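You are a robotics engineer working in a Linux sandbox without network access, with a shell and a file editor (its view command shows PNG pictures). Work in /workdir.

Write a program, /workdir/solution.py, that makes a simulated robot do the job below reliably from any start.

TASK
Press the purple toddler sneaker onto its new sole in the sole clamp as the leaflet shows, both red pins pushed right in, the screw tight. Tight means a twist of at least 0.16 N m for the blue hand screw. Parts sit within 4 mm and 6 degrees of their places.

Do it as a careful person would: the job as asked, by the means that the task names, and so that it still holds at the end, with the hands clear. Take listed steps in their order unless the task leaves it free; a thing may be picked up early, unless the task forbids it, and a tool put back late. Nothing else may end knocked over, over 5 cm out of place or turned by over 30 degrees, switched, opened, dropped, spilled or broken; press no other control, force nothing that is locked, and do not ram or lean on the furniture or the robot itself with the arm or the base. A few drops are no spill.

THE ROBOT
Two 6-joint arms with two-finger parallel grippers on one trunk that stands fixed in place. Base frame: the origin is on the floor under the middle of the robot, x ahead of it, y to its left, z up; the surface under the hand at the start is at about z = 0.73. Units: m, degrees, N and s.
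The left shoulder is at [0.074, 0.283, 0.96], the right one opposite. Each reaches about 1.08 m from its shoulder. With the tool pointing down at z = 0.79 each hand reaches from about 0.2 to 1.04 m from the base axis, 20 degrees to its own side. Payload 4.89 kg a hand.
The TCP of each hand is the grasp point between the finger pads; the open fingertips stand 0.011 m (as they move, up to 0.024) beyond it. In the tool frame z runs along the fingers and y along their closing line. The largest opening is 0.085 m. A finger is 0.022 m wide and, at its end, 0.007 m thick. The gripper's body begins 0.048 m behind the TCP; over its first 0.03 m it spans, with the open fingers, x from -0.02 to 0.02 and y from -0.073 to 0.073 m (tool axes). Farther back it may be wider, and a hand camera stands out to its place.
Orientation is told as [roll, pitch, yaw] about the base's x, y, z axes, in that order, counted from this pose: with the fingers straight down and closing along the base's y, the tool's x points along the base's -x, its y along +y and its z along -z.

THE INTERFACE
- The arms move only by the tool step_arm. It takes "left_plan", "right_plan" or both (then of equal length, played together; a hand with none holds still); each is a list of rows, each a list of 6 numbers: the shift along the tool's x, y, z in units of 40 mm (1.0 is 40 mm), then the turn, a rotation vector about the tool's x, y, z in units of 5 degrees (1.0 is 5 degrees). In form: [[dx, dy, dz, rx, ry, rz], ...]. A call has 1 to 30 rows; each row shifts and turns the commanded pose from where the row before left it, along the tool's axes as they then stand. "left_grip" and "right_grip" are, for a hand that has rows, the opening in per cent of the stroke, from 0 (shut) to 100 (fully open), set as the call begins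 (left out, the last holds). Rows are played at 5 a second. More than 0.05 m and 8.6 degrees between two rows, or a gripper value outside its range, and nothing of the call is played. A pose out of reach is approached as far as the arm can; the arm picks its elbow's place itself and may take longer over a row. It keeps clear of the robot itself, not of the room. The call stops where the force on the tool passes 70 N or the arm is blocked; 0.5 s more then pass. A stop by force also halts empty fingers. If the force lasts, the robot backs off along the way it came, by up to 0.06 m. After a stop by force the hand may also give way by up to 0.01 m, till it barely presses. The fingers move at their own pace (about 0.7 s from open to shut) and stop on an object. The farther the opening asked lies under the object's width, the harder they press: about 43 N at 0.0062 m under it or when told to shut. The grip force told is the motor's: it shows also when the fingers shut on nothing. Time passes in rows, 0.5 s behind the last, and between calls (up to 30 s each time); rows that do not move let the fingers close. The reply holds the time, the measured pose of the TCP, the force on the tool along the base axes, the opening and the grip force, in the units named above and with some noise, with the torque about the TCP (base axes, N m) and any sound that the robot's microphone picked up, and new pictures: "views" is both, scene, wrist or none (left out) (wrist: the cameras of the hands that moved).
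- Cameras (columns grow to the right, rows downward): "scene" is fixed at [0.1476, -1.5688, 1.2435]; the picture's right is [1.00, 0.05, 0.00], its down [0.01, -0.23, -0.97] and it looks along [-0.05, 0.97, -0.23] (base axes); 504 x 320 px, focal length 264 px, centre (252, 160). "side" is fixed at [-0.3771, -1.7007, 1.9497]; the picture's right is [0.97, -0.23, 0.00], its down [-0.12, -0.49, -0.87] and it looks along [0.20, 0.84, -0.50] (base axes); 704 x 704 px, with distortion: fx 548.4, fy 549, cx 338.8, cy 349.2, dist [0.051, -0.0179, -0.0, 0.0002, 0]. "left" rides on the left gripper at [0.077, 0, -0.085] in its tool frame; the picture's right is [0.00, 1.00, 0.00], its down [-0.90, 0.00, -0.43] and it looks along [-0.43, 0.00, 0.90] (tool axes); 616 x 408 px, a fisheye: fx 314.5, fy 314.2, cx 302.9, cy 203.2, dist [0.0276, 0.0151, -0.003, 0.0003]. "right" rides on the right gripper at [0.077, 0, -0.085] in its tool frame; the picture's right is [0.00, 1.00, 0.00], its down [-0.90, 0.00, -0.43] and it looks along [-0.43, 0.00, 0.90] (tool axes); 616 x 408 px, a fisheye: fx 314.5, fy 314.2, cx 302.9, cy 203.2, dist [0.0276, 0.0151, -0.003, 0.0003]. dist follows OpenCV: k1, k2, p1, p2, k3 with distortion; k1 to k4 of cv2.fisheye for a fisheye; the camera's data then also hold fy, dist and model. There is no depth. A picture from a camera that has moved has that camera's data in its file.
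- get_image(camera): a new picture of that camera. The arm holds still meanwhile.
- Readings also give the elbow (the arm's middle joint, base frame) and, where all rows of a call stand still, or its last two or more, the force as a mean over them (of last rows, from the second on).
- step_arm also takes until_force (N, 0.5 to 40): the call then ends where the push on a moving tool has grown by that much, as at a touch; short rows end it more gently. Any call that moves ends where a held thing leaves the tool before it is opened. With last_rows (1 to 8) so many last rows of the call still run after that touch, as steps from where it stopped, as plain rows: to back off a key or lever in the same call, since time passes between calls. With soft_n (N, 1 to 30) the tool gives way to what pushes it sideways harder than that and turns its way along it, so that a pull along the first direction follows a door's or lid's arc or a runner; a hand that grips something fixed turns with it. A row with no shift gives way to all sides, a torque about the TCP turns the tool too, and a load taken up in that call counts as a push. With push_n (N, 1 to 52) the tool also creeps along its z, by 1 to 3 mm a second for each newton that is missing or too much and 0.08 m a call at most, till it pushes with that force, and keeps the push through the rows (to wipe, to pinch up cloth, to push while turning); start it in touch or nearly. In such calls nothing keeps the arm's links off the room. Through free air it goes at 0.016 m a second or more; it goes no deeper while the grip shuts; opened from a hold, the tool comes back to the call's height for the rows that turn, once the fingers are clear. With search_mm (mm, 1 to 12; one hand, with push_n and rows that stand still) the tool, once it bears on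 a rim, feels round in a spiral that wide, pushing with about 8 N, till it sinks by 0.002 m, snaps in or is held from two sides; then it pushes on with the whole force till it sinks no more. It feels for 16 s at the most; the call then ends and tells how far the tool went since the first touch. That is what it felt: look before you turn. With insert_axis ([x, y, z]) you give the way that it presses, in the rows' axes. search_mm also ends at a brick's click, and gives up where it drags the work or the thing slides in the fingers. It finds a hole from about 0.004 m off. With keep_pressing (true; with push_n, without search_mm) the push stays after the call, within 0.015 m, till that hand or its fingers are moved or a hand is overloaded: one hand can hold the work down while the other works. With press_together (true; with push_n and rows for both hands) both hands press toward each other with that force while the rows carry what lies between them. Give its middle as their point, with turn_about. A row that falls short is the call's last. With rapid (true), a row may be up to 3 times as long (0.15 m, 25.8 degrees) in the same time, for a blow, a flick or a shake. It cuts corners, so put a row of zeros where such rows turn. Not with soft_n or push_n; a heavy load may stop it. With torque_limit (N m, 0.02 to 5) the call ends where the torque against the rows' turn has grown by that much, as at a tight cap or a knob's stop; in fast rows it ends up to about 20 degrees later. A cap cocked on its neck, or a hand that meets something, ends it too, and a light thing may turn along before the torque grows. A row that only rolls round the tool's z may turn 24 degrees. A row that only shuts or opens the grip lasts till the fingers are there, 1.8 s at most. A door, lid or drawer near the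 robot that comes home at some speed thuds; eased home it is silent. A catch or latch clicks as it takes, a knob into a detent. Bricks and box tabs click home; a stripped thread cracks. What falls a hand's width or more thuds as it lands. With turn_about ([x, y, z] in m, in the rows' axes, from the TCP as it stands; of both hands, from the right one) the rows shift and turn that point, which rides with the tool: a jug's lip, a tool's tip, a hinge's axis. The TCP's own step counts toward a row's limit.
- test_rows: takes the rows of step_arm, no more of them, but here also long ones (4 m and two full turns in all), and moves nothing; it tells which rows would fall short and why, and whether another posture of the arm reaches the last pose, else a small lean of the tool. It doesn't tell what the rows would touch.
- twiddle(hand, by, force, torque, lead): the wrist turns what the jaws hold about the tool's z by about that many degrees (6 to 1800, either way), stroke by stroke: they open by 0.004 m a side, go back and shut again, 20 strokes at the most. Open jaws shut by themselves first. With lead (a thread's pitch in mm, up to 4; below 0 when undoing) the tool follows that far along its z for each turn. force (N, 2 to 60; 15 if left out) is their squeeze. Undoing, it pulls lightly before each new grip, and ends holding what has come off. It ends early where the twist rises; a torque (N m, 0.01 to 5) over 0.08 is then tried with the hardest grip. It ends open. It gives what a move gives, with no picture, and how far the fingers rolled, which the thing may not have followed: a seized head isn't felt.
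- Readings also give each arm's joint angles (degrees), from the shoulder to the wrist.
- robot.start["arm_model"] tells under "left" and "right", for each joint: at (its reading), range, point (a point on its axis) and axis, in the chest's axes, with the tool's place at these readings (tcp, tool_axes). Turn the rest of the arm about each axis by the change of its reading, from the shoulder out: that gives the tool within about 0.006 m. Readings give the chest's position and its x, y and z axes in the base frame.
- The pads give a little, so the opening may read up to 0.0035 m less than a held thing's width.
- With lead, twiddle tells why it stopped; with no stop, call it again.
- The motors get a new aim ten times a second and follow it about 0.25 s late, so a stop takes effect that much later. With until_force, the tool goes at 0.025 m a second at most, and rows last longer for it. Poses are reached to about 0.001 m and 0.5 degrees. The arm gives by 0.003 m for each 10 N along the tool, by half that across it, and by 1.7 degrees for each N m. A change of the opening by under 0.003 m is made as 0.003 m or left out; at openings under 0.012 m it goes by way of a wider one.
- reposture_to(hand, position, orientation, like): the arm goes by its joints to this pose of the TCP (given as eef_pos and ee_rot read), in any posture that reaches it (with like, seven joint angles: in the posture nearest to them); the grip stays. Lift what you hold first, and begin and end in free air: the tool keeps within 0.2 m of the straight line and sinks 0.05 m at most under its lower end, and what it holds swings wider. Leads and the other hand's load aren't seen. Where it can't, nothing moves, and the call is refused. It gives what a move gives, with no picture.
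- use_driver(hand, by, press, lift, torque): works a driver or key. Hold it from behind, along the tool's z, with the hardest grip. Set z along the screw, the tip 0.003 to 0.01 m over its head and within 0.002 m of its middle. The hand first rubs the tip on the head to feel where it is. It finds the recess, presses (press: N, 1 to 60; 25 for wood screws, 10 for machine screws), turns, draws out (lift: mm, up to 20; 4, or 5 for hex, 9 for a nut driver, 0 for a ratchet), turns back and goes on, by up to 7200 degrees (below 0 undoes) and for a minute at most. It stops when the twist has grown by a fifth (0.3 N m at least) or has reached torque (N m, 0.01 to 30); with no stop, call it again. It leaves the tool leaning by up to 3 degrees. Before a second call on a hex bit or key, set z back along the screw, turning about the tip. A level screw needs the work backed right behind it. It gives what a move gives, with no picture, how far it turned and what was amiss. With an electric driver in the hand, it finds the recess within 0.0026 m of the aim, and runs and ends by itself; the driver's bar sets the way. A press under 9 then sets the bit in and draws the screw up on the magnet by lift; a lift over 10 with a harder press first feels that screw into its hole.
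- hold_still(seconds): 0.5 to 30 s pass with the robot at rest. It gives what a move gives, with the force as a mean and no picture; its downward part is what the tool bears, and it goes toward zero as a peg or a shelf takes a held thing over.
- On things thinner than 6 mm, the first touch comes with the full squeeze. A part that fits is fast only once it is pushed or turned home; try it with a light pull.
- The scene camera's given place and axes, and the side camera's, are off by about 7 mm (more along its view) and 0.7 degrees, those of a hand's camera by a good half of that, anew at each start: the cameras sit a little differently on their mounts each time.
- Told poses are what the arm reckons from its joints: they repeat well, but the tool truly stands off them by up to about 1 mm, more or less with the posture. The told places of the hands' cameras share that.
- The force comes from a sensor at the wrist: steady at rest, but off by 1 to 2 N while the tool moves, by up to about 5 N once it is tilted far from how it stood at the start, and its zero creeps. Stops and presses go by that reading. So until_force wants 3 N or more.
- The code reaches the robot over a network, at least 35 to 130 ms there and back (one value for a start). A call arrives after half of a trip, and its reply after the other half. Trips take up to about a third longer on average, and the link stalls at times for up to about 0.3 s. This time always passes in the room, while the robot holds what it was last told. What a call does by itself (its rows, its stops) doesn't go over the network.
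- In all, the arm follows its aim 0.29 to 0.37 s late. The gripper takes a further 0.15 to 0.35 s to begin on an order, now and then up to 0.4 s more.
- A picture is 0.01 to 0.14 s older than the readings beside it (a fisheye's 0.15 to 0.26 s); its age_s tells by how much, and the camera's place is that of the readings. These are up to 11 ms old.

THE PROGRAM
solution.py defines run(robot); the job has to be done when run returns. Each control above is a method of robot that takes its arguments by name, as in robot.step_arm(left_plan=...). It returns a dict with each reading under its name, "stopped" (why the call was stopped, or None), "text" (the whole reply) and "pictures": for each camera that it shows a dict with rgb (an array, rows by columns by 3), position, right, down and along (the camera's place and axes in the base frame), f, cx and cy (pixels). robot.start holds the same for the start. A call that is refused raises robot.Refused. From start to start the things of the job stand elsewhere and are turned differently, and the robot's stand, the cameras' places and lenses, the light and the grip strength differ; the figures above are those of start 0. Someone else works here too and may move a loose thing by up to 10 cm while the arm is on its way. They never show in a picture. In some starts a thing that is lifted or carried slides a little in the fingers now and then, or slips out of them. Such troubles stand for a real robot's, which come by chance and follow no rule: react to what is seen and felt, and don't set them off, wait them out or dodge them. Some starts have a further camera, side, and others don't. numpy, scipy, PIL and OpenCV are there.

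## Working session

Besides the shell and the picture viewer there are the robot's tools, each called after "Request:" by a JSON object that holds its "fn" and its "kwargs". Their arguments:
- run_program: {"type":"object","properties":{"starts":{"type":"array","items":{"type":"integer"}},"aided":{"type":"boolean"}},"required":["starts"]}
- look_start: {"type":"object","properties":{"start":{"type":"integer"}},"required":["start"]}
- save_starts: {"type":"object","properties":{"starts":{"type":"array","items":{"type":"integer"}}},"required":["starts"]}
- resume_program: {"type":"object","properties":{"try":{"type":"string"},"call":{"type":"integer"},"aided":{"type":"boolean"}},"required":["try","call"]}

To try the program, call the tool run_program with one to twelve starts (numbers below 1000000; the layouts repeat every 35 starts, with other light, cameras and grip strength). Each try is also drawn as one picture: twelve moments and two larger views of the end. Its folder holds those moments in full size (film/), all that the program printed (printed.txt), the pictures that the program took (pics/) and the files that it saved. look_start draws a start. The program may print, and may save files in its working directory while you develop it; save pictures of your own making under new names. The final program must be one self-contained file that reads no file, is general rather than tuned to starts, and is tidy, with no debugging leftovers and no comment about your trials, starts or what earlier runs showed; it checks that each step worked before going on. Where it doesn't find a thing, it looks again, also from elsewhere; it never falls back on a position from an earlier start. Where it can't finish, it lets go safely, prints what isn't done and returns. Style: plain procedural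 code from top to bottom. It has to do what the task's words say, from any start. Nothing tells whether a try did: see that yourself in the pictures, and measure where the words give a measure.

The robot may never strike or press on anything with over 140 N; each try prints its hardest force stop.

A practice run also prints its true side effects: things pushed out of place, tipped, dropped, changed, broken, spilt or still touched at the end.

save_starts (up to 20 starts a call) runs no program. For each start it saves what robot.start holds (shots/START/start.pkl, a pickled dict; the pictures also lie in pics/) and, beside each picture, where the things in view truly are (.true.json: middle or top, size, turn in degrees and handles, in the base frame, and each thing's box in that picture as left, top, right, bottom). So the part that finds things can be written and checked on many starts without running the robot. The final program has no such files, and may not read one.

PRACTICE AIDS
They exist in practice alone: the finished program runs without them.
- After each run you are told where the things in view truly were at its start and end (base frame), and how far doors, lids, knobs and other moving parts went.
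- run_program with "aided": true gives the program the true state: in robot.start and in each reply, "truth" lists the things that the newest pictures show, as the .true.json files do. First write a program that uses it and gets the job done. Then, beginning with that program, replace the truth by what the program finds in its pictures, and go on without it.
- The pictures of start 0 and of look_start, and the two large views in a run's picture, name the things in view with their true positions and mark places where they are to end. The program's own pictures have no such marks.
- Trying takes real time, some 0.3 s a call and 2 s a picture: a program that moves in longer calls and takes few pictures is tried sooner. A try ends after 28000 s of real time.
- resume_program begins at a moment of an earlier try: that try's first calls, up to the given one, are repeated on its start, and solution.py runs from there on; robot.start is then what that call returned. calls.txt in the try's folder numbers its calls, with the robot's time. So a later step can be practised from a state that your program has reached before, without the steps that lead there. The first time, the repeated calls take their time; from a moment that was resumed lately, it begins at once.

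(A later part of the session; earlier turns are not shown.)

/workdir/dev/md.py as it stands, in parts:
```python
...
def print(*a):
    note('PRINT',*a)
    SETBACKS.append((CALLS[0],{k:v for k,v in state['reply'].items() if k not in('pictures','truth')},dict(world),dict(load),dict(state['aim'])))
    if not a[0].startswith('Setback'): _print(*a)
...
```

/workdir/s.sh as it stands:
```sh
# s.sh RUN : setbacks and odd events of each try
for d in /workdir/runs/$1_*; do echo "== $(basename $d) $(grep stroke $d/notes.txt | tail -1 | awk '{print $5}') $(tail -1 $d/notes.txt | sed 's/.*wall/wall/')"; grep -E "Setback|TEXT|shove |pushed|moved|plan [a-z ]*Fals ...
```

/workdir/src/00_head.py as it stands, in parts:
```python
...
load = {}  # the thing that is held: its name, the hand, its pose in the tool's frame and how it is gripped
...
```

Request:
{"fn": "run_program", "kwargs": {"starts": [82,86,87,88,89,90,91,92,93,94,95,96]}}

```text
start 82: the program ran to its end; ended at 1089 s after 380 calls; force stops 0; side effects: none; picture: runs/033_start82/film.png
truly, at the start (base frame, m): shaped foam pad middle [0.786, 0.343, 0.735], turned -165.0 degrees; small white sole middle [0.884, 0.203, 0.735], turned -159.0 degrees; purple toddler sneaker middle [0.83, -0.221, 0.758], turned 4.0 degrees; wooden pressing block middle [0.684, -0.33, 0.765], turned -78.0 degrees; cross beam middle [0.682, -0.031, 0.745], turned -84.0 degrees; red lock pin middle [0.662, 0.151, 0.739], turned 71.0 degrees; red lock pin middle [0.652, -0.218, 0.739], turned -178.0 degrees; blue hand screw middle [0.997, -0.311, 0.742], turned -121.0 degrees
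truly, at the end (base frame, m): shaped foam pad middle [0.861, -0.02, 0.751], turned -91.0 degrees; small white sole middle [0.86, -0.021, 0.761], turned -90.0 degrees; purple toddler sneaker middle [0.86, -0.021, 0.794], turned -90.0 degrees; wooden pressing block middle [0.859, 0.021, 0.809], turned -89.0 degrees; cross beam middle [0.86, -0.021, 0.869], turned -90.0 degrees; red lock pin middle [0.855, 0.1, 0.865], turned -90.0 degrees; red lock pin middle [0.855, -0.141, 0.865], turned -90.0 degrees; blue hand screw middle [0.86, 0.02, 0.881], turned 97.0 degrees; small polishing brush middle [0.74, 0.465, 0.741], turned 0.0 degrees; blue kit box right front ear middle [0.702, 0.581, 0.731], turned to -0.0 degrees (shut 90.0, open 0.0); blue kit box inner wall middle [0.653, 0.7, 0.731], turned to 0.0 degrees (shut 90.0, open 0.0); blue kit box wall top middle [0.678, 0.7, 0.731], turned to -0.0 degrees (shut 90.0, open 0.0); blue kit box front wall middle [0.704, 0.7, 0.731], turned to -0.0 degrees (shut 90.0, open 0.0); blue kit box right side middle [0.793, 0.581, 0.731], turned to 0.0 degrees (shut 90.0, open 0.0)
truly, parts that move: blue kit box right front ear turns from 90 (shut) to 0 (open) degrees: -0 at the start, -0 to -0 on the way, -0 at the end; blue kit box inner wall turns from 90 (shut) to 0 (open) degrees: 0 at the start, 0 to 0 on the way, 0 at the end; blue kit box wall top turns from 90 (shut) to 0 (open) degrees: -0 at the start, -0 to -0 on the way, -0 at the end; blue kit box front wall turns from 90 (shut) to 0 (open) degrees: -0 at the start, -0 to -0 on the way, -0 at the end; blue kit box right side turns from 90 (shut) to 0 (open) degrees: 0 at the start, 0 to 0 on the way, 0 at the end; blue kit box right back ear turns from 90 (shut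) to 0 (open) degrees: 0 at the start, 0 to 0 on the way, 0 at the end; blue kit box right lid wing turns from 90 (shut) to 0 (open) degrees: 0 at the start, 0 to 0 on the way, 0 at the end; blue kit box back wall turns from 90 (shut) to 0 (open) degrees: -0 at the start, -0 to -0 on the way, -0 at the end
Done: the sneaker is pressed onto its sole, both pins are in and the screw is tight.

start 86: the program ran to its end; ended at 978 s after 342 calls; force stops 0; side effects: none; picture: runs/033_start86/film.png
truly, at the start (base frame, m): shaped foam pad middle [0.856, 0.342, 0.735], turned -178.0 degrees; small white sole middle [0.882, 0.2, 0.735], turned -8.0 degrees; purple toddler sneaker middle [0.788, -0.213, 0.758], turned 2.0 degrees; wooden pressing block middle [0.962, -0.134, 0.765], turned 95.0 degrees; cross beam middle [0.74, -0.019, 0.745], turned -82.0 degrees; red lock pin middle [0.652, -0.056, 0.739], turned -118.0 degrees; red lock pin middle [0.662, -0.358, 0.739], turned -154.0 degrees; blue hand screw middle [0.777, -0.319, 0.742], turned 67.0 degrees; left cream footbed middle [0.875, -0.51, 0.734], turned 0.0 degrees
truly, at the end (base frame, m): shaped foam pad middle [0.86, -0.02, 0.751], turned -91.0 degrees; small white sole middle [0.86, -0.021, 0.761], turned -91.0 degrees; purple toddler sneaker middle [0.86, -0.02, 0.794], turned -91.0 degrees; wooden pressing block middle [0.859, 0.021, 0.809], turned 90.0 degrees; cross beam middle [0.86, -0.02, 0.869], turned -90.0 degrees; red lock pin middle [0.855, 0.1, 0.865], turned -90.0 degrees; red lock pin middle [0.855, -0.14, 0.865], turned -90.0 degrees; blue hand screw middle [0.86, 0.021, 0.881], turned 67.0 degrees; small polishing brush middle [0.74, 0.465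, 0.741], turned 0.0 degrees; blue kit box right front ear middle [0.702, 0.581, 0.731], turned to -0.0 degrees (shut 90.0, open 0.0); blue kit box inner wall middle [0.653, 0.7, 0.731], turned to 0.0 degrees (shut 90.0, open 0.0); blue kit box front wall middle [0.704, 0.7, 0.731], turned to -0.0 degrees (shut 90.0, open 0.0); blue kit box right side middle [0.793, 0.581, 0.731], turned to 0.0 degrees (shut 90.0, open 0.0)
truly, parts that move: blue kit box right front ear turns from 90 (shut) to 0 (open) degrees: -0 at the start, -0 to -0 on the way, -0 at the end; blue kit box inner wall turns from 90 (shut) to 0 (open) degrees: 0 at the start, 0 to 0 on the way, 0 at the end; blue kit box wall top turns from 90 (shut) to 0 (open) degrees: -0 at the start, -0 to -0 on the way, -0 at the end; blue kit box front wall turns from 90 (shut) to 0 (open) degrees: -0 at the start, -0 to -0 on the way, -0 at the end; blue kit box right side turns from 90 (shut) to 0 (open) degrees: 0 at the start, 0 to 0 on the way, 0 at the end; blue kit box right back ear turns from 90 (shut) to 0 (open) degrees: 0 at the start, 0 to 0 on the way, 0 at the end; blue kit box right lid wing turns from 90 (shut) to 0 (open) degrees: 0 at the start, 0 to 0 on the way, 0 at the end; blue kit box back wall turns from 90 (shut) to 0 (open) degrees: -0 at the start, -0 to -0 on the way, -0 at the end
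Done: the sneaker is pressed onto its sole, both pins are in and the screw is tight.

start 87: the program ran to its end; ended at 1153 s after 390 calls; force stops 0; side effects: none; picture: runs/033_start87/film.png
truly, at the start (base frame, m): shaped foam pad middle [0.776, 0.35, 0.735], turned -150.0 degrees; small white sole middle [0.947, 0.215, 0.735], turned -5.0 degrees; purple toddler sneaker middle [0.805, -0.232, 0.758], turned 3.0 degrees; wooden pressing block middle [0.985, -0.11, 0.765], turned -128.0 degrees; cross beam middle [0.697, -0.034, 0.745], turned 68.0 degrees; red lock pin middle [0.734, 0.204, 0.739], turned -144.0 degrees; red lock pin middle [0.653, -0.21, 0.739], turned -70.0 degrees; blue hand screw middle [0.976, -0.26, 0.742], turned 85.0 degrees
truly, at the end (base frame, m): shaped foam pad middle [0.86, -0.02, 0.751], turned -91.0 degrees; small white sole middle [0.861, -0.019, 0.761], turned -90.0 degrees; purple toddler sneaker middle [0.86, -0.021, 0.794], turned -91.0 degrees; wooden pressing block middle [0.859, 0.021, 0.809], turned -90.0 degrees; cross beam middle [0.86, -0.019, 0.869], turned -90.0 degrees; red lock pin middle [0.855, 0.1, 0.865], turned -90.0 degrees; red lock pin middle [0.855, -0.14, 0.865], turned -90.0 degrees; blue hand screw middle [0.86, 0.022, 0.881], turned -174.0 degrees; small polishing brush middle [0.74, 0.465, 0.741], turned 0.0 degrees; blue kit box right front ear middle [0.702, 0.581, 0.731], turned to -0.0 degrees (shut 90.0, open 0.0); blue kit box inner wall middle [0.653, 0.7, 0.731], turned to 0.0 degrees (shut 90.0, open 0.0); blue kit box wall top middle [0.678, 0.7, 0.731], turned to -0.0 degrees (shut 90.0, open 0.0); blue kit box front wall middle [0.704, 0.7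, 0.731], turned to -0.0 degrees (shut 90.0, open 0.0); blue kit box right side middle [0.793, 0.581, 0.731], turned to 0.0 degrees (shut 90.0, open 0.0)
truly, parts that move: blue kit box right front ear turns from 90 (shut) to 0 (open) degrees: -0 at the start, -0 to -0 on the way, -0 at the end; blue kit box inner wall turns from 90 (shut) to 0 (open) degrees: 0 at the start, 0 to 0 on the way, 0 at the end; blue kit box wall top turns from 90 (shut) to 0 (open) degrees: -0 at the start, -0 to -0 on the way, -0 at the end; blue kit box front wall turns from 90 (shut) to 0 (open) degrees: -0 at the start, -0 to -0 on the way, -0 at the end; blue kit box right side turns from 90 (shut) to 0 (open) degrees: 0 at the start, 0 to 0 on the way, 0 at the end; blue kit box right back ear turns from 90 (shut) to 0 (open) degrees: 0 at the start, 0 to 0 on the way, 0 at the end; blue kit box right lid wing turns from 90 (shut) to 0 (open) degrees: 0 at the start, 0 to 0 on the way, 0 at the end; blue kit box back wall turns from 90 (shut) to 0 (open) degrees: -0 at the start, -0 to -0 on the way, -0 at the end
Done: the sneaker is pressed onto its sole, both pins are in and the screw is tight.

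start 88: the program ran to its end; ended at 980 s after 335 calls; force stops 0; side effects: none; picture: runs/033_start88/film.png
truly, at the start (base frame, m): shaped foam pad middle [0.729, 0.271, 0.735], turned 6.0 degrees; small white sole middle [0.747, 0.174, 0.735], turned 2.0 degrees; purple toddler sneaker middle [0.794, -0.245, 0.758], turned 2.0 degrees; wooden pressing block middle [0.684, -0.094, 0.765], turned -22.0 degrees; cross beam middle [0.757, -0.017, 0.745], turned -92.0 degrees; red lock pin middle [0.652, 0.036, 0.739], turned 82.0 degrees; red lock pin middle [0.697, -0.347, 0.739], turned 62.0 degrees; blue hand screw middle [0.864, -0.358, 0.742], turned -125.0 degrees
truly, at the end (base frame, m): shaped foam pad middle [0.86, -0.02, 0.751], turned -91.0 degrees; small white sole middle [0.861, -0.02, 0.761], turned -90.0 degrees; purple toddler sneaker middle [0.86, -0.02, 0.794], turned -91.0 degrees; wooden pressing block middle [0.86, 0.021, 0.809], turned -89.0 degrees; cross beam middle [0.86, -0.019, 0.869], turned -90.0 degrees; red lock pin middle [0.855, -0.14, 0.865], turned -90.0 degrees; red lock pin middle [0.856, 0.1, 0.865], turned -90.0 degrees; blue hand screw middle [0.86, 0.022, 0.881], turned -168.0 degrees; small polishing brush middle [0.74, 0.465, 0.741], turned 0.0 degrees; blue kit box right front ear middle [0.702, 0.581, 0.731], turned to -0.0 degrees (shut 90.0, open 0.0); blue kit box inner wall middle [0.653, 0.7, 0.731], turned to 0.0 degrees (shut 90.0, open 0.0); blue kit box wall top middle [0.678, 0.7, 0.731], turned to -0.0 degrees (shut 90.0, open 0.0); blue kit box front wall middle [0.704, 0.7, 0.731], turned to -0.0 degrees (shut 90.0, open 0.0); blue kit box right side middle [0.793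, 0.581, 0.731], turned to 0.0 degrees (shut 90.0, open 0.0)
truly, parts that move: blue kit box right front ear turns from 90 (shut) to 0 (open) degrees: -0 at the start, -0 to -0 on the way, -0 at the end; blue kit box inner wall turns from 90 (shut) to 0 (open) degrees: 0 at the start, 0 to 0 on the way, 0 at the end; blue kit box wall top turns from 90 (shut) to 0 (open) degrees: -0 at the start, -0 to -0 on the way, -0 at the end; blue kit box front wall turns from 90 (shut) to 0 (open) degrees: -0 at the start, -0 to -0 on the way, -0 at the end; blue kit box right side turns from 90 (shut) to 0 (open) degrees: 0 at the start, 0 to 0 on the way, 0 at the end; blue kit box right back ear turns from 90 (shut) to 0 (open) degrees: 0 at the start, 0 to 0 on the way, 0 at the end; blue kit box right lid wing turns from 90 (shut) to 0 (open) degrees: 0 at the start, 0 to 0 on the way, 0 at the end
Done: the sneaker is pressed onto its sole, both pins are in and the screw is tight.

start 89: the program ran to its end; ended at 1146 s after 381 calls; force stops 0; side effects: none; picture: runs/033_start89/film.png
truly, at the start (base frame, m): shaped foam pad middle [0.756, 0.332, 0.735], turned 95.0 degrees; small white sole middle [0.854, 0.18, 0.735], turned 173.0 degrees; purple toddler sneaker middle [0.722, -0.26, 0.758], turned -175.0 degrees; wooden pressing block middle [0.864, -0.228, 0.765], turned -54.0 degrees; cross beam middle [0.728, -0.031, 0.745], turned 92.0 degrees; red lock pin middle [0.688, 0.157, 0.739], turned 174.0 degrees; red lock pin middle [0.649, -0.016, 0.739], turned 80.0 degrees; blue hand screw middle [1.047, -0.305, 0.742], turned 177.0 degrees; small polishing brush middle [0.74, 0.465, 0.741], turned 0.0 degrees
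truly, at the end (base frame, m): shaped foam pad middle [0.86, -0.019, 0.751], turned -91.0 degrees; small white sole middle [0.86, -0.019, 0.761], turned -90.0 degrees; purple toddler sneaker middle [0.861, -0.02, 0.794], turned -91.0 degrees; wooden pressing block middle [0.86, 0.02, 0.809], turned -89.0 degrees; cross beam middle [0.86, -0.021, 0.869], turned -90.0 degrees; red lock pin middle [0.855, 0.099, 0.865], turned -90.0 degrees; red lock pin middle [0.855, -0.14, 0.865], turned -90.0 degrees; blue hand screw middle [0.86, 0.02, 0.881], turned 99.0 degrees; small polishing brush middle [0.74, 0.465, 0.741], turned 0.0 degrees; blue kit box right front ear middle [0.702, 0.581, 0.731], turned to -0.0 degrees (shut 90.0, open 0.0); blue kit box inner wall middle [0.653, 0.7, 0.731], turned to 0.0 degrees (shut 90.0, open 0.0); blue kit box wall top middle [0.678, 0.7, 0.731], turned to -0.0 degrees (shut 90.0, open 0.0); blue kit box front wall middle [0.704, 0.7, 0.731], turned to -0.0 degrees (shut 90.0, open 0.0); blue kit box right side middle [0.793, 0.581, 0.731], turned to 0.0 degrees (shut 90.0, open 0.0)
truly, parts that move: blue kit box right front ear turns from 90 (shut) to 0 (open) degrees: -0 at the start, -0 to -0 on the way, -0 at the end; blue kit box inner wall turns from 90 (shut) to 0 (open) degrees: 0 at the start, 0 to 0 on the way, 0 at the end; blue kit box wall top turns from 90 (shut) to 0 (open) degrees: -0 at the start, -0 to -0 on the way, -0 at the end; blue kit box front wall turns from 90 (shut) to 0 (open) degrees: -0 at the start, -0 to -0 on the way, -0 at the end; blue kit box right side turns from 90 (shut) to 0 (open) degrees: 0 at the start, 0 to 0 on the way, 0 at the end; blue kit box right back ear turns from 90 (shut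) to 0 (open) degrees: 0 at the start, 0 to 0 on the way, 0 at the end; blue kit box right lid wing turns from 90 (shut) to 0 (open) degrees: 0 at the start, 0 to 0 on the way, 0 at the end
Done: the sneaker is pressed onto its sole, both pins are in and the screw is tight.

start 90: the program ran to its end; ended at 1142 s after 380 calls; force stops 0; side effects: none; picture: runs/033_start90/film.png
truly, at the start (base frame, m): shaped foam pad middle [0.911, 0.361, 0.735], turned -108.0 degrees; small white sole middle [0.909, 0.165, 0.735], turned -10.0 degrees; purple toddler sneaker middle [0.768, -0.232, 0.758], turned -1.0 degrees; wooden pressing block middle [0.927, -0.207, 0.765], turned 107.0 degrees; cross beam middle [0.68, 0.057, 0.745], turned 97.0 degrees; red lock pin middle [0.77, 0.038, 0.739], turned -26.0 degrees; red lock pin middle [0.783, -0.123, 0.739], turned -158.0 degrees; blue hand screw middle [1.035, -0.337, 0.742], turned -91.0 degrees
truly, at the end (base frame, m): shaped foam pad middle [0.86, -0.019, 0.751], turned -91.0 degrees; small white sole middle [0.86, -0.02, 0.761], turned -90.0 degrees; purple toddler sneaker middle [0.861, -0.021, 0.794], turned -91.0 degrees; wooden pressing block middle [0.858, 0.02, 0.809], turned 91.0 degrees; cross beam middle [0.86, -0.021, 0.869], turned -90.0 degrees; red lock pin middle [0.856, 0.099, 0.865], turned -90.0 degrees; red lock pin middle [0.855, -0.141, 0.865], turned -90.0 degrees; blue hand screw middle [0.86, 0.02, 0.881], turned 160.0 degrees; small polishing brush middle [0.74, 0.465, 0.741], turned 0.0 degrees; blue kit box right front ear middle [0.702, 0.581, 0.731], turned to -0.0 degrees (shut 90.0, open 0.0); blue kit box inner wall middle [0.653, 0.7,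 0.731], turned to 0.0 degrees (shut 90.0, open 0.0); blue kit box wall top middle [0.678, 0.7, 0.731], turned to -0.0 degrees (shut 90.0, open 0.0); blue kit box front wall middle [0.704, 0.7, 0.731], turned to -0.0 degrees (shut 90.0, open 0.0); blue kit box right side middle [0.793, 0.581, 0.731], turned to 0.0 degrees (shut 90.0, open 0.0)
truly, parts that move: blue kit box right front ear turns from 90 (shut) to 0 (open) degrees: -0 at the start, -0 to -0 on the way, -0 at the end; blue kit box inner wall turns from 90 (shut) to 0 (open) degrees: 0 at the start, 0 to 0 on the way, 0 at the end; blue kit box wall top turns from 90 (shut) to 0 (open) degrees: -0 at the start, -0 to -0 on the way, -0 at the end; blue kit box front wall turns from 90 (shut) to 0 (open) degrees: -0 at the start, -0 to -0 on the way, -0 at the end; blue kit box right side turns from 90 (shut) to 0 (open) degrees: 0 at the start, 0 to 0 on the way, 0 at the end; blue kit box right back ear turns from 90 (shut) to 0 (open) degrees: 0 at the start, 0 to 0 on the way, 0 at the end; blue kit box right lid wing turns from 90 (shut) to 0 (open) degrees: 0 at the start, 0 to 0 on the way, 0 at the end; blue kit box back wall turns from 90 (shut) to 0 (open) degrees: -0 at the start, -0 to -0 on the way, -0 at the end
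Done: the sneaker is pressed onto its sole, both pins are in and the screw is tight.

start 91: the program ran to its end; ended at 1033 s after 357 calls; force stops 0; side effects: none; picture: runs/033_start91/film.png
truly, at the start (base frame, m): shaped foam pad middle [0.783, 0.433, 0.735], turned -173.0 degrees; small white sole middle [0.819, 0.296, 0.735], turned 6.0 degrees; purple toddler sneaker middle [0.759, -0.089, 0.758], turned 84.0 degrees; wooden pressing block middle [0.964, -0.158, 0.765], turned -40.0 degrees; cross beam middle [0.673, 0.039, 0.745], turned 87.0 degrees; red lock pin middle [0.638, 0.294, 0.739], turned 79.0 degrees; red lock pin middle [0.662, -0.147, 0.739], turned 168.0 degrees; blue hand screw middle [0.83, -0.243, 0.742], turned -120.0 degrees; small polishing brush middle [0.74, 0.565, 0.741], turned 0.0 degrees
truly, at the end (base frame, m): shaped foam pad middle [0.861, 0.081, 0.751], turned -90.0 degrees; small white sole middle [0.861, 0.081, 0.761], turned -90.0 degrees; purple toddler sneaker middle [0.86, 0.08, 0.794], turned -91.0 degrees; wooden pressing block middle [0.859, 0.122, 0.809], turned 90.0 degrees; cross beam middle [0.86, 0.08, 0.869], turned -90.0 degrees; red lock pin middle [0.856, 0.2, 0.865], turned -90.0 degrees; red lock pin middle [0.855, -0.04, 0.865], turned -90.0 degrees; blue hand screw middle [0.86, 0.121, 0.881], turned -173.0 degrees; small polishing brush middle [0.74, 0.565, 0.741], turned 0.0 degrees; blue kit box right front ear middle [0.702, 0.681, 0.731], turned to -0.0 degrees (shut 90.0, open 0.0); blue kit box right side middle [0.793, 0.681, 0.731], turned to 0.0 degrees (shut 90.0, open 0.0)
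truly, parts that move: blue kit box right front ear turns from 90 (shut) to 0 (open) degrees: -0 at the start, -0 to -0 on the way, -0 at the end; blue kit box right side turns from 90 (shut) to 0 (open) degrees: 0 at the start, 0 to 0 on the way, 0 at the end; blue kit box right back ear turns from 90 (shut) to 0 (open) degrees: 0 at the start, 0 to 0 on the way, 0 at the end; blue kit box right lid wing turns from 90 (shut) to 0 (open) degrees: 0 at the start, 0 to 0 on the way, 0 at the end; blue kit box back wall turns from 90 (shut) to 0 (open) degrees: -0 at the start, -0 to -0 on the way, -0 at the end; blue kit box front wall turns from 90 (shut) to 0 (open) degrees: -0 at the start, -0 to -0 on the way, -0 at the end; blue kit box inner wall turns from 90 (shut) to 0 (open) degrees: 0 at the start, 0 to 0 on the way, 0 at the end
Done: the sneaker is pressed onto its sole, both pins are in and the screw is tight.

start 92: the program ran to its end; ended at 1269 s after 400 calls; force stops 0; side effects: none; picture: runs/033_start92/film.png
truly, at the start (base frame, m): shaped foam pad middle [0.776, 0.34, 0.735], turned -112.0 degrees; small white sole middle [0.842, 0.186, 0.735], turned -5.0 degrees; purple toddler sneaker middle [0.816, -0.228, 0.758], turned 4.0 degrees; wooden pressing block middle [0.779, -0.047, 0.765], turned -53.0 degrees; cross beam middle [0.725, -0.02, 0.745], turned -90.0 degrees; red lock pin middle [0.652, 0.063, 0.739], turned 120.0 degrees; red lock pin middle [0.659, -0.287, 0.739], turned 144.0 degrees; blue hand screw middle [0.972, -0.258, 0.742], turned 102.0 degrees; small polishing brush middle [0.74, 0.465, 0.741], turned 0.0 degrees
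truly, at the end (base frame, m): shaped foam pad middle [0.861, -0.021, 0.751], turned -90.0 degrees; small white sole middle [0.861, -0.02, 0.761], turned -90.0 degrees; purple toddler sneaker middle [0.861, -0.021, 0.794], turned -91.0 degrees; wooden pressing block middle [0.86, 0.021, 0.809], turned 90.0 degrees; cross beam middle [0.86, -0.02, 0.869], turned -90.0 degrees; red lock pin middle [0.856, 0.1, 0.865], turned -90.0 degrees; red lock pin middle [0.855, -0.14, 0.865], turned -90.0 degrees; blue hand screw middle [0.86, 0.021, 0.881], turned 98.0 degrees; small polishing brush middle [0.74, 0.465, 0.741], turned 0.0 degrees; blue kit box right front ear middle [0.702, 0.581, 0.731], turned to -0.0 degrees (shut 90.0, open 0.0); blue kit box inner wall middle [0.653, 0.7, 0.731], turned to 0.0 degrees (shut 90.0, open 0.0); blue kit box wall top middle [0.678, 0.7, 0.731], turned to -0.0 degrees (shut 90.0, open 0.0); blue kit box front wall middle [0.704, 0.7, 0.731], turned to -0.0 degrees (shut 90.0, open 0.0); blue kit box right side middle [0.793, 0.581, 0.731], turned to 0.0 degrees (shut 90.0, open 0.0)
truly, parts that move: blue kit box right front ear turns from 90 (shut) to 0 (open) degrees: -0 at the start, -0 to -0 on the way, -0 at the end; blue kit box inner wall turns from 90 (shut) to 0 (open) degrees: 0 at the start, 0 to 0 on the way, 0 at the end; blue kit box wall top turns from 90 (shut) to 0 (open) degrees: -0 at the start, -0 to -0 on the way, -0 at the end; blue kit box front wall turns from 90 (shut) to 0 (open) degrees: -0 at the start, -0 to -0 on the way, -0 at the end; blue kit box right side turns from 90 (shut) to 0 (open) degrees: 0 at the start, 0 to 0 on the way, 0 at the end; blue kit box right back ear turns from 90 (shut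) to 0 (open) degrees: 0 at the start, 0 to 0 on the way, 0 at the end; blue kit box right lid wing turns from 90 (shut) to 0 (open) degrees: 0 at the start, 0 to 0 on the way, 0 at the end; blue kit box back wall turns from 90 (shut) to 0 (open) degrees: -0 at the start, -0 to -0 on the way, -0 at the end
Done: the sneaker is pressed onto its sole, both pins are in and the screw is tight.

start 93: the program ran to its end; ended at 1182 s after 370 calls; force stops 0; side effects: none; picture: runs/033_start93/film.png
truly, at the start (base frame, m): shaped foam pad middle [0.814, 0.344, 0.735], turned 9.0 degrees; small white sole middle [0.764, 0.17, 0.735], turned 6.0 degrees; purple toddler sneaker middle [0.869, -0.206, 0.758], turned -169.0 degrees; wooden pressing block middle [0.761, -0.328, 0.765], turned 170.0 degrees; cross beam middle [0.716, -0.046, 0.745], turned -91.0 degrees; red lock pin middle [0.66, -0.029, 0.739], turned 167.0 degrees; red lock pin middle [0.636, -0.357, 0.739], turned 121.0 degrees; blue hand screw middle [1.02, -0.369, 0.742], turned 68.0 degrees; small polishing brush middle [0.74, 0.465, 0.741], turned 0.0 degrees
truly, at the end (base frame, m): shaped foam pad middle [0.861, -0.02, 0.751], turned -90.0 degrees; small white sole middle [0.861, -0.02, 0.761], turned -90.0 degrees; purple toddler sneaker middle [0.861, -0.02, 0.794], turned -91.0 degrees; wooden pressing block middle [0.86, 0.021, 0.809], turned -89.0 degrees; cross beam middle [0.86, -0.02, 0.869], turned -90.0 degrees; red lock pin middle [0.855, -0.141, 0.865], turned -90.0 degrees; red lock pin middle [0.856, 0.099, 0.865], turned -90.0 degrees; blue hand screw middle [0.86, 0.021, 0.881], turned 47.0 degrees; small polishing brush middle [0.74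, 0.465, 0.741], turned 0.0 degrees; blue kit box right front ear middle [0.702, 0.581, 0.731], turned to -0.0 degrees (shut 90.0, open 0.0); blue kit box inner wall middle [0.653, 0.7, 0.731], turned to 0.0 degrees (shut 90.0, open 0.0); blue kit box wall top middle [0.678, 0.7, 0.731], turned to -0.0 degrees (shut 90.0, open 0.0); blue kit box front wall middle [0.704, 0.7, 0.731], turned to -0.0 degrees (shut 90.0, open 0.0); blue kit box right side middle [0.793, 0.581, 0.731], turned to 0.0 degrees (shut 90.0, open 0.0)
truly, parts that move: blue kit box right front ear turns from 90 (shut) to 0 (open) degrees: -0 at the start, -0 to -0 on the way, -0 at the end; blue kit box inner wall turns from 90 (shut) to 0 (open) degrees: 0 at the start, 0 to 0 on the way, 0 at the end; blue kit box wall top turns from 90 (shut) to 0 (open) degrees: -0 at the start, -0 to -0 on the way, -0 at the end; blue kit box front wall turns from 90 (shut) to 0 (open) degrees: -0 at the start, -0 to -0 on the way, -0 at the end; blue kit box right side turns from 90 (shut) to 0 (open) degrees: 0 at the start, 0 to 0 on the way, 0 at the end; blue kit box right back ear turns from 90 (shut) to 0 (open) degrees: 0 at the start, 0 to 0 on the way, 0 at the end; blue kit box right lid wing turns from 90 (shut) to 0 (open) degrees: 0 at the start, 0 to 0 on the way, 0 at the end; blue kit box back wall turns from 90 (shut) to 0 (open) degrees: -0 at the start, -0 to -0 on the way, -0 at the end
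Done: the sneaker is pressed onto its sole, both pins are in and the screw is tight.

start 94: the program ran to its end; ended at 1193 s after 410 calls; force stops 0; side effects: none; picture: runs/033_start94/film.png
truly, at the start (base frame, m): shaped foam pad middle [0.788, 0.391, 0.735], turned 131.0 degrees; small white sole middle [0.848, 0.211, 0.735], turned 2.0 degrees; purple toddler sneaker middle [0.773, -0.17, 0.758], turned -7.0 degrees; wooden pressing block middle [0.694, -0.28, 0.765], turned 165.0 degrees; cross beam middle [0.716, 0.028, 0.745], turned -91.0 degrees; red lock pin middle [0.638, 0.319, 0.739], turned -15.0 degrees; red lock pin middle [0.642, -0.199, 0.739], turned -1.0 degrees; blue hand screw middle [0.925, -0.26, 0.766], turned -145.0 degrees
truly, at the end (base frame, m): shaped foam pad middle [0.86, 0.03, 0.751], turned -91.0 degrees; small white sole middle [0.861, 0.03, 0.761], turned -91.0 degrees; purple toddler sneaker middle [0.86, 0.03, 0.794], turned -91.0 degrees; wooden pressing block middle [0.859, 0.073, 0.809], turned 90.0 degrees; cross beam middle [0.86, 0.03, 0.869], turned -90.0 degrees; red lock pin middle [0.856, 0.151, 0.865], turned -90.0 degrees; red lock pin middle [0.855, -0.089, 0.865], turned 90.0 degrees; blue hand screw middle [0.86, 0.071, 0.881], turned -53.0 degrees; small polishing brush middle [0.74, 0.515, 0.741], turned 0.0 degrees; blue kit box right front ear middle [0.702, 0.631, 0.731], turned to -0.0 degrees (shut 90.0, open 0.0); blue kit box inner wall middle [0.653, 0.75, 0.731], turned to 0.0 degrees (shut 90.0, open 0.0); blue kit box right side middle [0.793, 0.631, 0.731], turned to 0.0 degrees (shut 90.0, open 0.0); blue kit box wall top middle [0.678, 0.75, 0.731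], turned to -0.0 degrees (shut 90.0, open 0.0); blue kit box front wall middle [0.704, 0.75, 0.731], turned to -0.0 degrees (shut 90.0, open 0.0)
truly, parts that move: blue kit box right front ear turns from 90 (shut) to 0 (open) degrees: -0 at the start, -0 to -0 on the way, -0 at the end; blue kit box inner wall turns from 90 (shut) to 0 (open) degrees: 0 at the start, 0 to 0 on the way, 0 at the end; blue kit box right side turns from 90 (shut) to 0 (open) degrees: 0 at the start, 0 to 0 on the way, 0 at the end; blue kit box wall top turns from 90 (shut) to 0 (open) degrees: -0 at the start, -0 to -0 on the way, -0 at the end; blue kit box front wall turns from 90 (shut) to 0 (open) degrees: -0 at the start, -0 to -0 on the way, -0 at the end; blue kit box right back ear turns from 90 (shut) to 0 (open) degrees: 0 at the start, 0 to 0 on the way, 0 at the end; blue kit box right lid wing turns from 90 (shut) to 0 (open) degrees: 0 at the start, 0 to 0 on the way, 0 at the end; blue kit box back wall turns from 90 (shut) to 0 (open) degrees: -0 at the start, -0 to -0 on the way, -0 at the end
Done: the sneaker is pressed onto its sole, both pins are in and the screw is tight.

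start 95: the program ran to its end; ended at 1619 s after 517 calls; force stops 0; side effects: none; picture: runs/033_start95/film.png
truly, at the start (base frame, m): shaped foam pad middle [0.8, 0.379, 0.735], turned -1.0 degrees; small white sole middle [0.755, 0.194, 0.735], turned 0.0 degrees; purple toddler sneaker middle [0.827, -0.241, 0.758], turned 7.0 degrees; wooden pressing block middle [0.819, -0.339, 0.765], turned 59.0 degrees; cross beam middle [0.766, 0.005, 0.745], turned -93.0 degrees; red lock pin middle [0.694, 0.098, 0.739], turned -57.0 degrees; red lock pin middle [0.664, -0.166, 0.739], turned 89.0 degrees; blue hand screw middle [1.001, -0.269, 0.742], turned 168.0 degrees; small polishing brush middle [0.74, 0.465, 0.741], turned 0.0 degrees; blue kit box right front ear middle [0.702, 0.581, 0.731], turned to -0.0 degrees (shut 90.0, open 0.0); blue kit box right side middle [0.793, 0.581, 0.731], turned to 0.0 degrees (shut 90.0, open 0.0)
truly, at the end (base frame, m): shaped foam pad middle [0.861, -0.02, 0.751], turned -90.0 degrees; small white sole middle [0.862, -0.021, 0.761], turned -90.0 degrees; purple toddler sneaker middle [0.863, -0.02, 0.794], turned -90.0 degrees; wooden pressing block middle [0.86, 0.022, 0.809], turned -89.0 degrees; cross beam middle [0.86, -0.02, 0.869], turned -90.0 degrees; red lock pin middle [0.855, 0.1, 0.865], turned -90.0 degrees; red lock pin middle [0.855, -0.14, 0.865], turned -90.0 degrees; blue hand screw middle [0.86, 0.021, 0.881], turned 96.0 degrees; small polishing brush middle [0.74, 0.465, 0.741], turned 0.0 degrees; blue kit box right front ear middle [0.702, 0.581, 0.731], turned to -0.0 degrees (shut 90.0, open 0.0); blue kit box inner wall middle [0.653, 0.7, 0.731], turned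 to 0.0 degrees (shut 90.0, open 0.0); blue kit box wall top middle [0.678, 0.7, 0.731], turned to -0.0 degrees (shut 90.0, open 0.0); blue kit box front wall middle [0.704, 0.7, 0.731], turned to -0.0 degrees (shut 90.0, open 0.0); blue kit box right side middle [0.793, 0.581, 0.731], turned to 0.0 degrees (shut 90.0, open 0.0)
truly, parts that move: blue kit box right front ear turns from 90 (shut) to 0 (open) degrees: -0 at the start, -0 to -0 on the way, -0 at the end; blue kit box right side turns from 90 (shut) to 0 (open) degrees: 0 at the start, 0 to 0 on the way, 0 at the end; blue kit box inner wall turns from 90 (shut) to 0 (open) degrees: 0 at the start, 0 to 0 on the way, 0 at the end; blue kit box wall top turns from 90 (shut) to 0 (open) degrees: -0 at the start, -0 to -0 on the way, -0 at the end; blue kit box front wall turns from 90 (shut) to 0 (open) degrees: -0 at the start, -0 to -0 on the way, -0 at the end; blue kit box right back ear turns from 90 (shut) to 0 (open) degrees: 0 at the start, 0 to 0 on the way, 0 at the end; blue kit box right lid wing turns from 90 (shut) to 0 (open) degrees: 0 at the start, 0 to 0 on the way, 0 at the end
Done: the sneaker is pressed onto its sole, both pins are in and the screw is tight.

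start 96: the program ran to its end; ended at 1228 s after 404 calls; force stops 0; side effects: none; picture: runs/033_start96/film.png
truly, at the start (base frame, m): shaped foam pad middle [0.73, 0.331, 0.735], turned -158.0 degrees; small white sole middle [0.713, 0.178, 0.735], turned -3.0 degrees; purple toddler sneaker middle [0.825, -0.215, 0.758], turned -12.0 degrees; wooden pressing block middle [0.812, -0.312, 0.765], turned 66.0 degrees; cross beam middle [0.759, -0.017, 0.745], turned -97.0 degrees; red lock pin middle [0.657, -0.033, 0.739], turned 99.0 degrees; red lock pin middle [0.676, -0.296, 0.739], turned 84.0 degrees; blue hand screw middle [0.981, -0.321, 0.742], turned 94.0 degrees
truly, at the end (base frame, m): shaped foam pad middle [0.861, -0.02, 0.751], turned -90.0 degrees; small white sole middle [0.861, -0.02, 0.761], turned -90.0 degrees; purple toddler sneaker middle [0.861, -0.019, 0.794], turned -91.0 degrees; wooden pressing block middle [0.86, 0.02, 0.809], turned 91.0 degrees; cross beam middle [0.86, -0.02, 0.869], turned -90.0 degrees; red lock pin middle [0.856, 0.1, 0.865], turned -90.0 degrees; red lock pin middle [0.855, -0.14, 0.865], turned -90.0 degrees; blue hand screw middle [0.86, 0.021, 0.881], turned 103.0 degrees; small polishing brush middle [0.74, 0.465, 0.741], turned 0.0 degrees; blue kit box right front ear middle [0.702, 0.581, 0.731], turned to -0.0 degrees (shut 90.0, open 0.0); blue kit box inner wall middle [0.653, 0.7, 0.731], turned to 0.0 degrees (shut 90.0, open 0.0); blue kit box front wall middle [0.704, 0.7, 0.731], turned to -0.0 degrees (shut 90.0, open 0.0); blue kit box right side middle [0.793, 0.581, 0.731], turned to 0.0 degrees (shut 90.0, open 0.0)
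truly, parts that move: blue kit box right front ear turns from 90 (shut) to 0 (open) degrees: -0 at the start, -0 to -0 on the way, -0 at the end; blue kit box inner wall turns from 90 (shut) to 0 (open) degrees: 0 at the start, 0 to 0 on the way, 0 at the end; blue kit box wall top turns from 90 (shut) to 0 (open) degrees: -0 at the start, -0 to -0 on the way, -0 at the end; blue kit box front wall turns from 90 (shut) to 0 (open) degrees: -0 at the start, -0 to -0 on the way, -0 at the end; blue kit box right side turns from 90 (shut) to 0 (open) degrees: 0 at the start, 0 to 0 on the way, 0 at the end; blue kit box right back ear turns from 90 (shut) to 0 (open) degrees: 0 at the start, 0 to 0 on the way, 0 at the end; blue kit box right lid wing turns from 90 (shut) to 0 (open) degrees: 0 at the start, 0 to 0 on the way, 0 at the end
Done: the sneaker is pressed onto its sole, both pins are in and the screw is tight.
```

```bash
cd /workdir; sh s.sh 033 | grep -v "TEXT STOP stopped in row.*left the tool"; for d in runs/033_*; do echo $(basename $d | cut -c10-):$(grep -c seated $d/notes.txt); done | tr '\n' ' '; echo; sed -n '/SNAP sneaker/,/SNAP block/p' runs/033_start95/notes.txt | sed 's/array//g; s/  */ /g' | cut -c1-100 | tail -22
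```

```text
== 033_start82 0.30 wall 1521 cpu 170
[c184 v69] !: the first pin is no longer where it was 
== 033_start86 0.32 wall 1398 cpu 151
[c269 v101] TEXT right hand out of reach, approached as far as the arm can: row 2 (row 2: the arm wo
== 033_start87 0.32 wall 1631 cpu 205
[c156 v58] !: the beam is no longer where it was 
[c274 v101] !: the screw has shifted too far in the fingers 
== 033_start88 0.27 wall 1427 cpu 161
== 033_start89 0.27 wall 1586 cpu 190
[c57 v24] plan sole False False 4.20 12.00 [ 0. -0. -1.] [ 0. -0. -1.]
[c153 v55] !: stopped in row 6 (right hand): the held thing left the tool
== 033_start90 0.27 wall 1662 cpu 207
[c58 v24] plan sole False False 4.76 12.00 [ 0.17 -0.03 -0.98] [ 0. -0.17 -0.98]
[c88 v31] !: the sole is no longer where it was 
== 033_start91 0.29 wall 1488 cpu 159
== 033_start92 0.29 wall 1714 cpu 227
[c258 v97] !: stopped in row 26 (right hand): the force on the tool changed by as much as was asked
[c285 v103] !: stopped in row 27 (right hand): the force on the tool changed by as much as was asked
== 033_start93 0.30 wall 1717 cpu 276
[c103 v38] !: there is no free way for the right hand 
[c292 v105] TEXT STOP stopped in row 3 (right hand): the arm was blocked (forearm on something outsi
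[c292 v105] !: stopped in row 3 (right hand): the arm was blocked (forearm on something outside)
== 033_start94 0.27 wall 1675 cpu 219
[c58 v24] plan sole False False 5.33 12.00 [ 0. 0. -1.] [ 0. -0. -1.]
[c218 v77] !: stopped in row 4 (right hand): the held thing left the tool
[c229 v80] plan first pin False False 6.04 12.00 [ 0.8 -0.34 -0.5 ] [ 0.5 0. -0.87]
[c241 v83] !: stopped in row 9 (right hand): the held thing left the tool
== 033_start95 0.26 wall 2057 cpu 316
[c48 v20] !: the pad has shifted too far in the fingers 
[c90 v32] !: the pad is not in the fingers 
[c122 v40] !: stopped in row 3 (left hand): the force on the tool changed by as much as was asked
[c241 v79] !: stopped in row 6 (right hand): the held thing left the tool
[c331 v111] !: stopped in row 3 (left hand): the held thing left the tool
[c342 v114] plan second pin False False 6.51 12.00 [ 0.66 0.56 -0.5 ] [ 0. -0.5 -0.87]
[c376 v123] TEXT heard: thud / STOP stopped in row 11 (left hand): the held thing left the tool
[c376 v123] !: stopped in row 11 (left hand): the held thing left the tool
== 033_start96 0.26 wall 1752 cpu 252
[c167 v64] !: stopped in row 6 (right hand): the held thing left the tool
[c178 v67] plan beam False True 7.09 12.00 [-0.07 -0.04 -1. ] [-1. -0. 0.]
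82:12 86:8 87:8 88:8 89:8 90:9 91:10 92:9 93:8 94:8 95:8 96:9 
[c168 v54] SNAP sneaker wall 1015 cpu 150
[c168 v54] plan sneaker True False 2.62 12.00 [-0.17 -0.02 -0.98] [ 0.01 0.17 -0.98]
[c175 v55] pick sneaker right 0.43 [-0.04 0.32 0. 0. 0. -0.39] 0.43 []
[c178 v56] between 0.36 None [ 0.85 -0.07 1.59]
[c179 v56] shut 56 51.30 22.80 [0.62 0.13 3.62]
[c180 v57] load 0.44 0.92 [ 0.25 -1.71 -2.64 0.38 0.26 0.44] 51.30
[c188 v59] load 0.37 0.92 [-1.56 -0.61 0.7 -1.09 1.6 0.55] 51.30
[c191 v61] load 0.36 0.92 [ 0.21 -0. 0.01 -0.72 0.38 0.19] 51.30
[c194 v61] down True [ 0.11 0.04 -0.16] [-0.4 0.6 -0.1]
[c196 v63] load 0.37 0.92 [-0.97 -1.1 -0.64 0.55 1.51 -0.54] 51.30
[c196 v63] seated [-1.04 -0.97 -0.91 0.41 1.57 -0.41]
[c200 v65] after 0.38 [-0.7 2.35 -0.47 -0.33 1.23 0.79] []
[c200 v65] SNAP block wall 1148 cpu 166
```

```bash
cd /workdir && for s in 93 92 87 86; do echo == $s; sed -n '/SNAP screw/,/stroke/p' runs/033_start$s/notes.txt | sed 's/array//g; s/  */ /g' | grep -vE "between|shut|pick" | cut -c1-210; done; cat > dev/x.py <<'E'
exec(open('/workdir/dev/env.py').read())
for s in (93,92):
  for c,r,w,l,aim in pickle.load(open('runs/033_start%d/setbacks.pkl'%s,'rb'))[:-1]:
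    if c<200: continue
    print(s,c,{k[6:]:r[k] for k in r if k.startswith('right')},l.get('name'))
E
python dev/x.py
```

```text
== 93
[c265 v96] SNAP screw wall 1300 cpu 180
[c265 v96] plan screw True False 14.82 12.00 [ 0.32 0.7 -0.64] [ 0.99 -0.17 0. ]
[c276 v99] load 0.34 1.00 [-1.61 0.91 -4.35 9.41 0.93 -1.31] 15.20
[c282 v101] load 0.42 1.00 [-0.56 -0.72 -0.13 0.57 -0.47 -1.07] 15.20
[c285 v103] load 0.42 1.00 [-0.02 0. 0.05 0.06 -0.28 -0.93] 15.20
[c288 v103] down False [-1.29 -0.43 6.94] [ 1.3 -0.1 2.6]
[c290 v105] load 0.42 1.00 [0.27 0.06 0.09 0.19 0.01 0.05] 15.20
[c290 v105] seated [ 0.57 1.44 7.76 -0.61 0.3 0.07]
[c292 v105] TEXT STOP stopped in row 3 (right hand): the arm was blocked (forearm on something outside); the commanded pose is now the measured one
[c292 v105] PRINT Setback: stopped in row 3 (right hand): the arm was blocked (forearm on something outside); the commanded pose is now the measured one wall 1401 cpu 192
[c301 v108] find screw 0.27 [860.44 21.26 925.64 -0.64 -0.8 132.82] []
[c310 v108] stroke 145.01 0.04 [-1.3 0.8 4.2]
== 92
[c245 v94] SNAP screw wall 1148 cpu 149
[c245 v94] plan screw True False 14.39 12.00 [ 0.15 0.03 -0.99] [ 1. 0. -0.]
[c256 v97] load 0.25 1.00 [ 0.02 0.03 0.8 0.81 -0.02 -0.04] 14.90
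[c258 v97] PRINT Setback: stopped in row 26 (right hand): the force on the tool changed by as much as was asked; the commanded pose now lies on the row's line, as far along as the tool got wall 1203 cpu 156
[c274 v100] find screw 0.45 [767.63 -5.96 738.34 -80.13 -70.46 -70.89] []
[c274 v100] plan screw True False 7.21 12.00 [-0.02 -0.12 -0.99] [ 1. 0. -0.]
[c283 v103] load 0.35 1.00 [ 0.08 0.31 0.18 -0.49 -0.01 -0.15] 15.20
[c285 v103] PRINT Setback: stopped in row 27 (right hand): the force on the tool changed by as much as was asked; the commanded pose now lies on the row's line, as far along as the tool got wall 1340 cpu 188
[c302 v106] find screw 0.44 [777.49 8.3 738.34 -80.19 -70.42 -70.94] []
[c302 v106] plan screw True False 7.88 12.00 [ 0.16 -0.14 -0.98] [ 0.98 -0.17 -0. ]
[c312 v109] load 0.31 1.00 [ 0.06 0.93 0.18 -0.28 0.51 -0.02] 15.20
[c317 v111] load 0.39 1.00 [-0.27 -0.73 -0.69 -0.11 0.31 -0.41] 14.90
[c320 v113] load 0.39 1.00 [-0.13 0. -0.1 0.04 0.01 -0.09] 14.90
[c323 v113] down True [-0.67 0.01 0. ] [-7.2 2.9 -7. ]
[c325 v115] load 0.38 1.00 [-0.29 0.53 -0.13 -0.19 -0.08 -0.35] 14.90
[c325 v115] seated [ 0.39 0.63 -0.17 -0.45 0.12 -0.38]
[c329 v117] after 0.41 [-0.13 0.34 0.12 -0.21 0.13 0.89] []
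[c340 v117] stroke 145.06 0.05 [-4. -0.2 2.8]
== 87
[c255 v94] SNAP screw wall 1176 cpu 162
[c255 v94] plan screw True False 14.08 12.00 [ 0.17 0.16 -0.97] [ 0.94 -0.34 0. ]
[c266 v97] load 0.31 1.00 [-0.04 0.5 -0.3 1.39 -0.16 -0.08] 15.10
[c271 v99] load 0.37 1.00 [ 5.12 -0.42 0.32 -0.58 0.21 7.06] 15.10
[c274 v101] load 0.37 1.00 [-0.18 -0.09 0.06 0.27 -0.02 1.3 ] 15.10
[c274 v101] PRINT Setback: the screw has shifted too far in the fingers wall 1251 cpu 171
[c292 v104] find screw 0.44 [720.82 -20.75 738.43 -75.23 -73.86 -66.56] []
[c292 v104] plan screw True False 3.44 12.00 [-0.01 -0.6 -0.8 ] [ 0. 0.87 -0.5 ]
[c301 v107] load 0.37 1.00 [ 0.32 0.15 -0.64 -0.01 0.57 0.27] 55.90
[c306 v109] load 0.42 1.00 [-0.99 -0.4 -1.41 -0.48 -2.05 -0.51] 55.90
[c309 v111] load 0.43 1.00 [ 0.18 -0.18 0.04 -0.04 0.95 -0.18] 55.90
[c312 v111] down True [-0.01 0.52 -0.34] [ 1.1 -2.5 2.2]
[c314 v113] load 0.45 1.00 [-0.05 -0.26 -0.09 0.39 -1.42 0. ] 55.90
[c314 v113] seated [-0.54 -0.27 -0.5 0.56 -1.65 0.07]
[c318 v115] after 0.47 [-0.48 -0.09 -0.45 0.06 -0.17 -0.37] []
[c327 v115] stroke 145.00 0.03 [ 1.5 -1.1 4.7]
== 86
[c239 v90] SNAP screw wall 1083 cpu 138
[c239 v90] plan screw True False 3.51 12.00 [-0.42 0.18 -0.89] [ 0.81 -0.47 -0.34]
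[c249 v93] load 0.46 1.00 [ 0.01 -0.31 -0.46 -0.42 -0.04 -0.09] 55.90
[c256 v95] load 0.39 1.00 [ 0.57 0.47 -1.09 -0.04 0.77 -0.12] 55.90
[c259 v97] load 0.40 1.00 [ 0.31 -0.14 0.26 -0.07 0.33 -0.16] 55.90
[c262 v97] down True [ 0.03 0.27 -0.41] [ 4.9 -3.7 0.5]
[c264 v99] load 0.42 1.00 [-1.1 -0.07 -0.11 -0.07 0.25 -0.08] 55.90
[c264 v99] seated [-0.91 -0.26 -0.48 0.05 0.43 -0.03]
[c268 v101] after 0.41 [ 0.11 -0.09 -0.38 -0.09 0.23 0.37] []
[c269 v101] TEXT right hand out of reach, approached as far as the arm can: row 2 (row 2: the arm would meet the robot's body; short by 0.009 m and 1.0 degrees)
[c282 v101] stroke 144.88 0.04 [ 1.5 -0.5 2.2]
93 292 {'eef_pos': [0.804, 0.0135, 0.9313], 'ee_rot': [98.9, 7.4, -96.0], 'ft_force': [1.4, 0.3, 5.1], 'ft_torque': [0.06, 0.57, 0.0], 'gripper_width': 0.0196, 'finger_force': 0.0, 'joint angles': [31.1, 75.3, 0.0, 58.7, 235.2, 127.8, 90.6], 'elbow': [0.408, -0.2013, 1.0682], "joints allow a turn about the tool's z of": [80.0, -260.0]} None
92 258 {'eef_pos': [0.8401, 0.0476, 0.9721], 'ee_rot': [89.8, 0.9, -90.0], 'ft_force': [-7.0, 2.4, -9.2], 'ft_torque': [0.05, -1.32, -0.33], 'gripper_width': 0.0149, 'finger_force': 23.7, 'joint angles': [30.2, 68.1, 0.0, 60.7, 218.6, 120.2, 91.0], 'elbow': [0.3971, -0.2161, 1.119], "joints allow a turn about the tool's z of": [80.0, -260.0]} screw
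92 285 {'eef_pos': [0.8347, 0.0497, 0.9738], 'ee_rot': [88.7, -2.1, -89.3], 'ft_force': [-6.6, 2.1, -9.4], 'ft_torque': [0.11, -1.38, -0.3], 'gripper_width': 0.0152, 'finger_force': 23.7, 'joint angles': [30.3, 66.7, 0.0, 62.8, 218.0, 119.7, 88.6], 'elbow': [0.3932, -0.217, 1.1282], "joints allow a turn about the tool's z of": [80.0, -260.0]} screw
```

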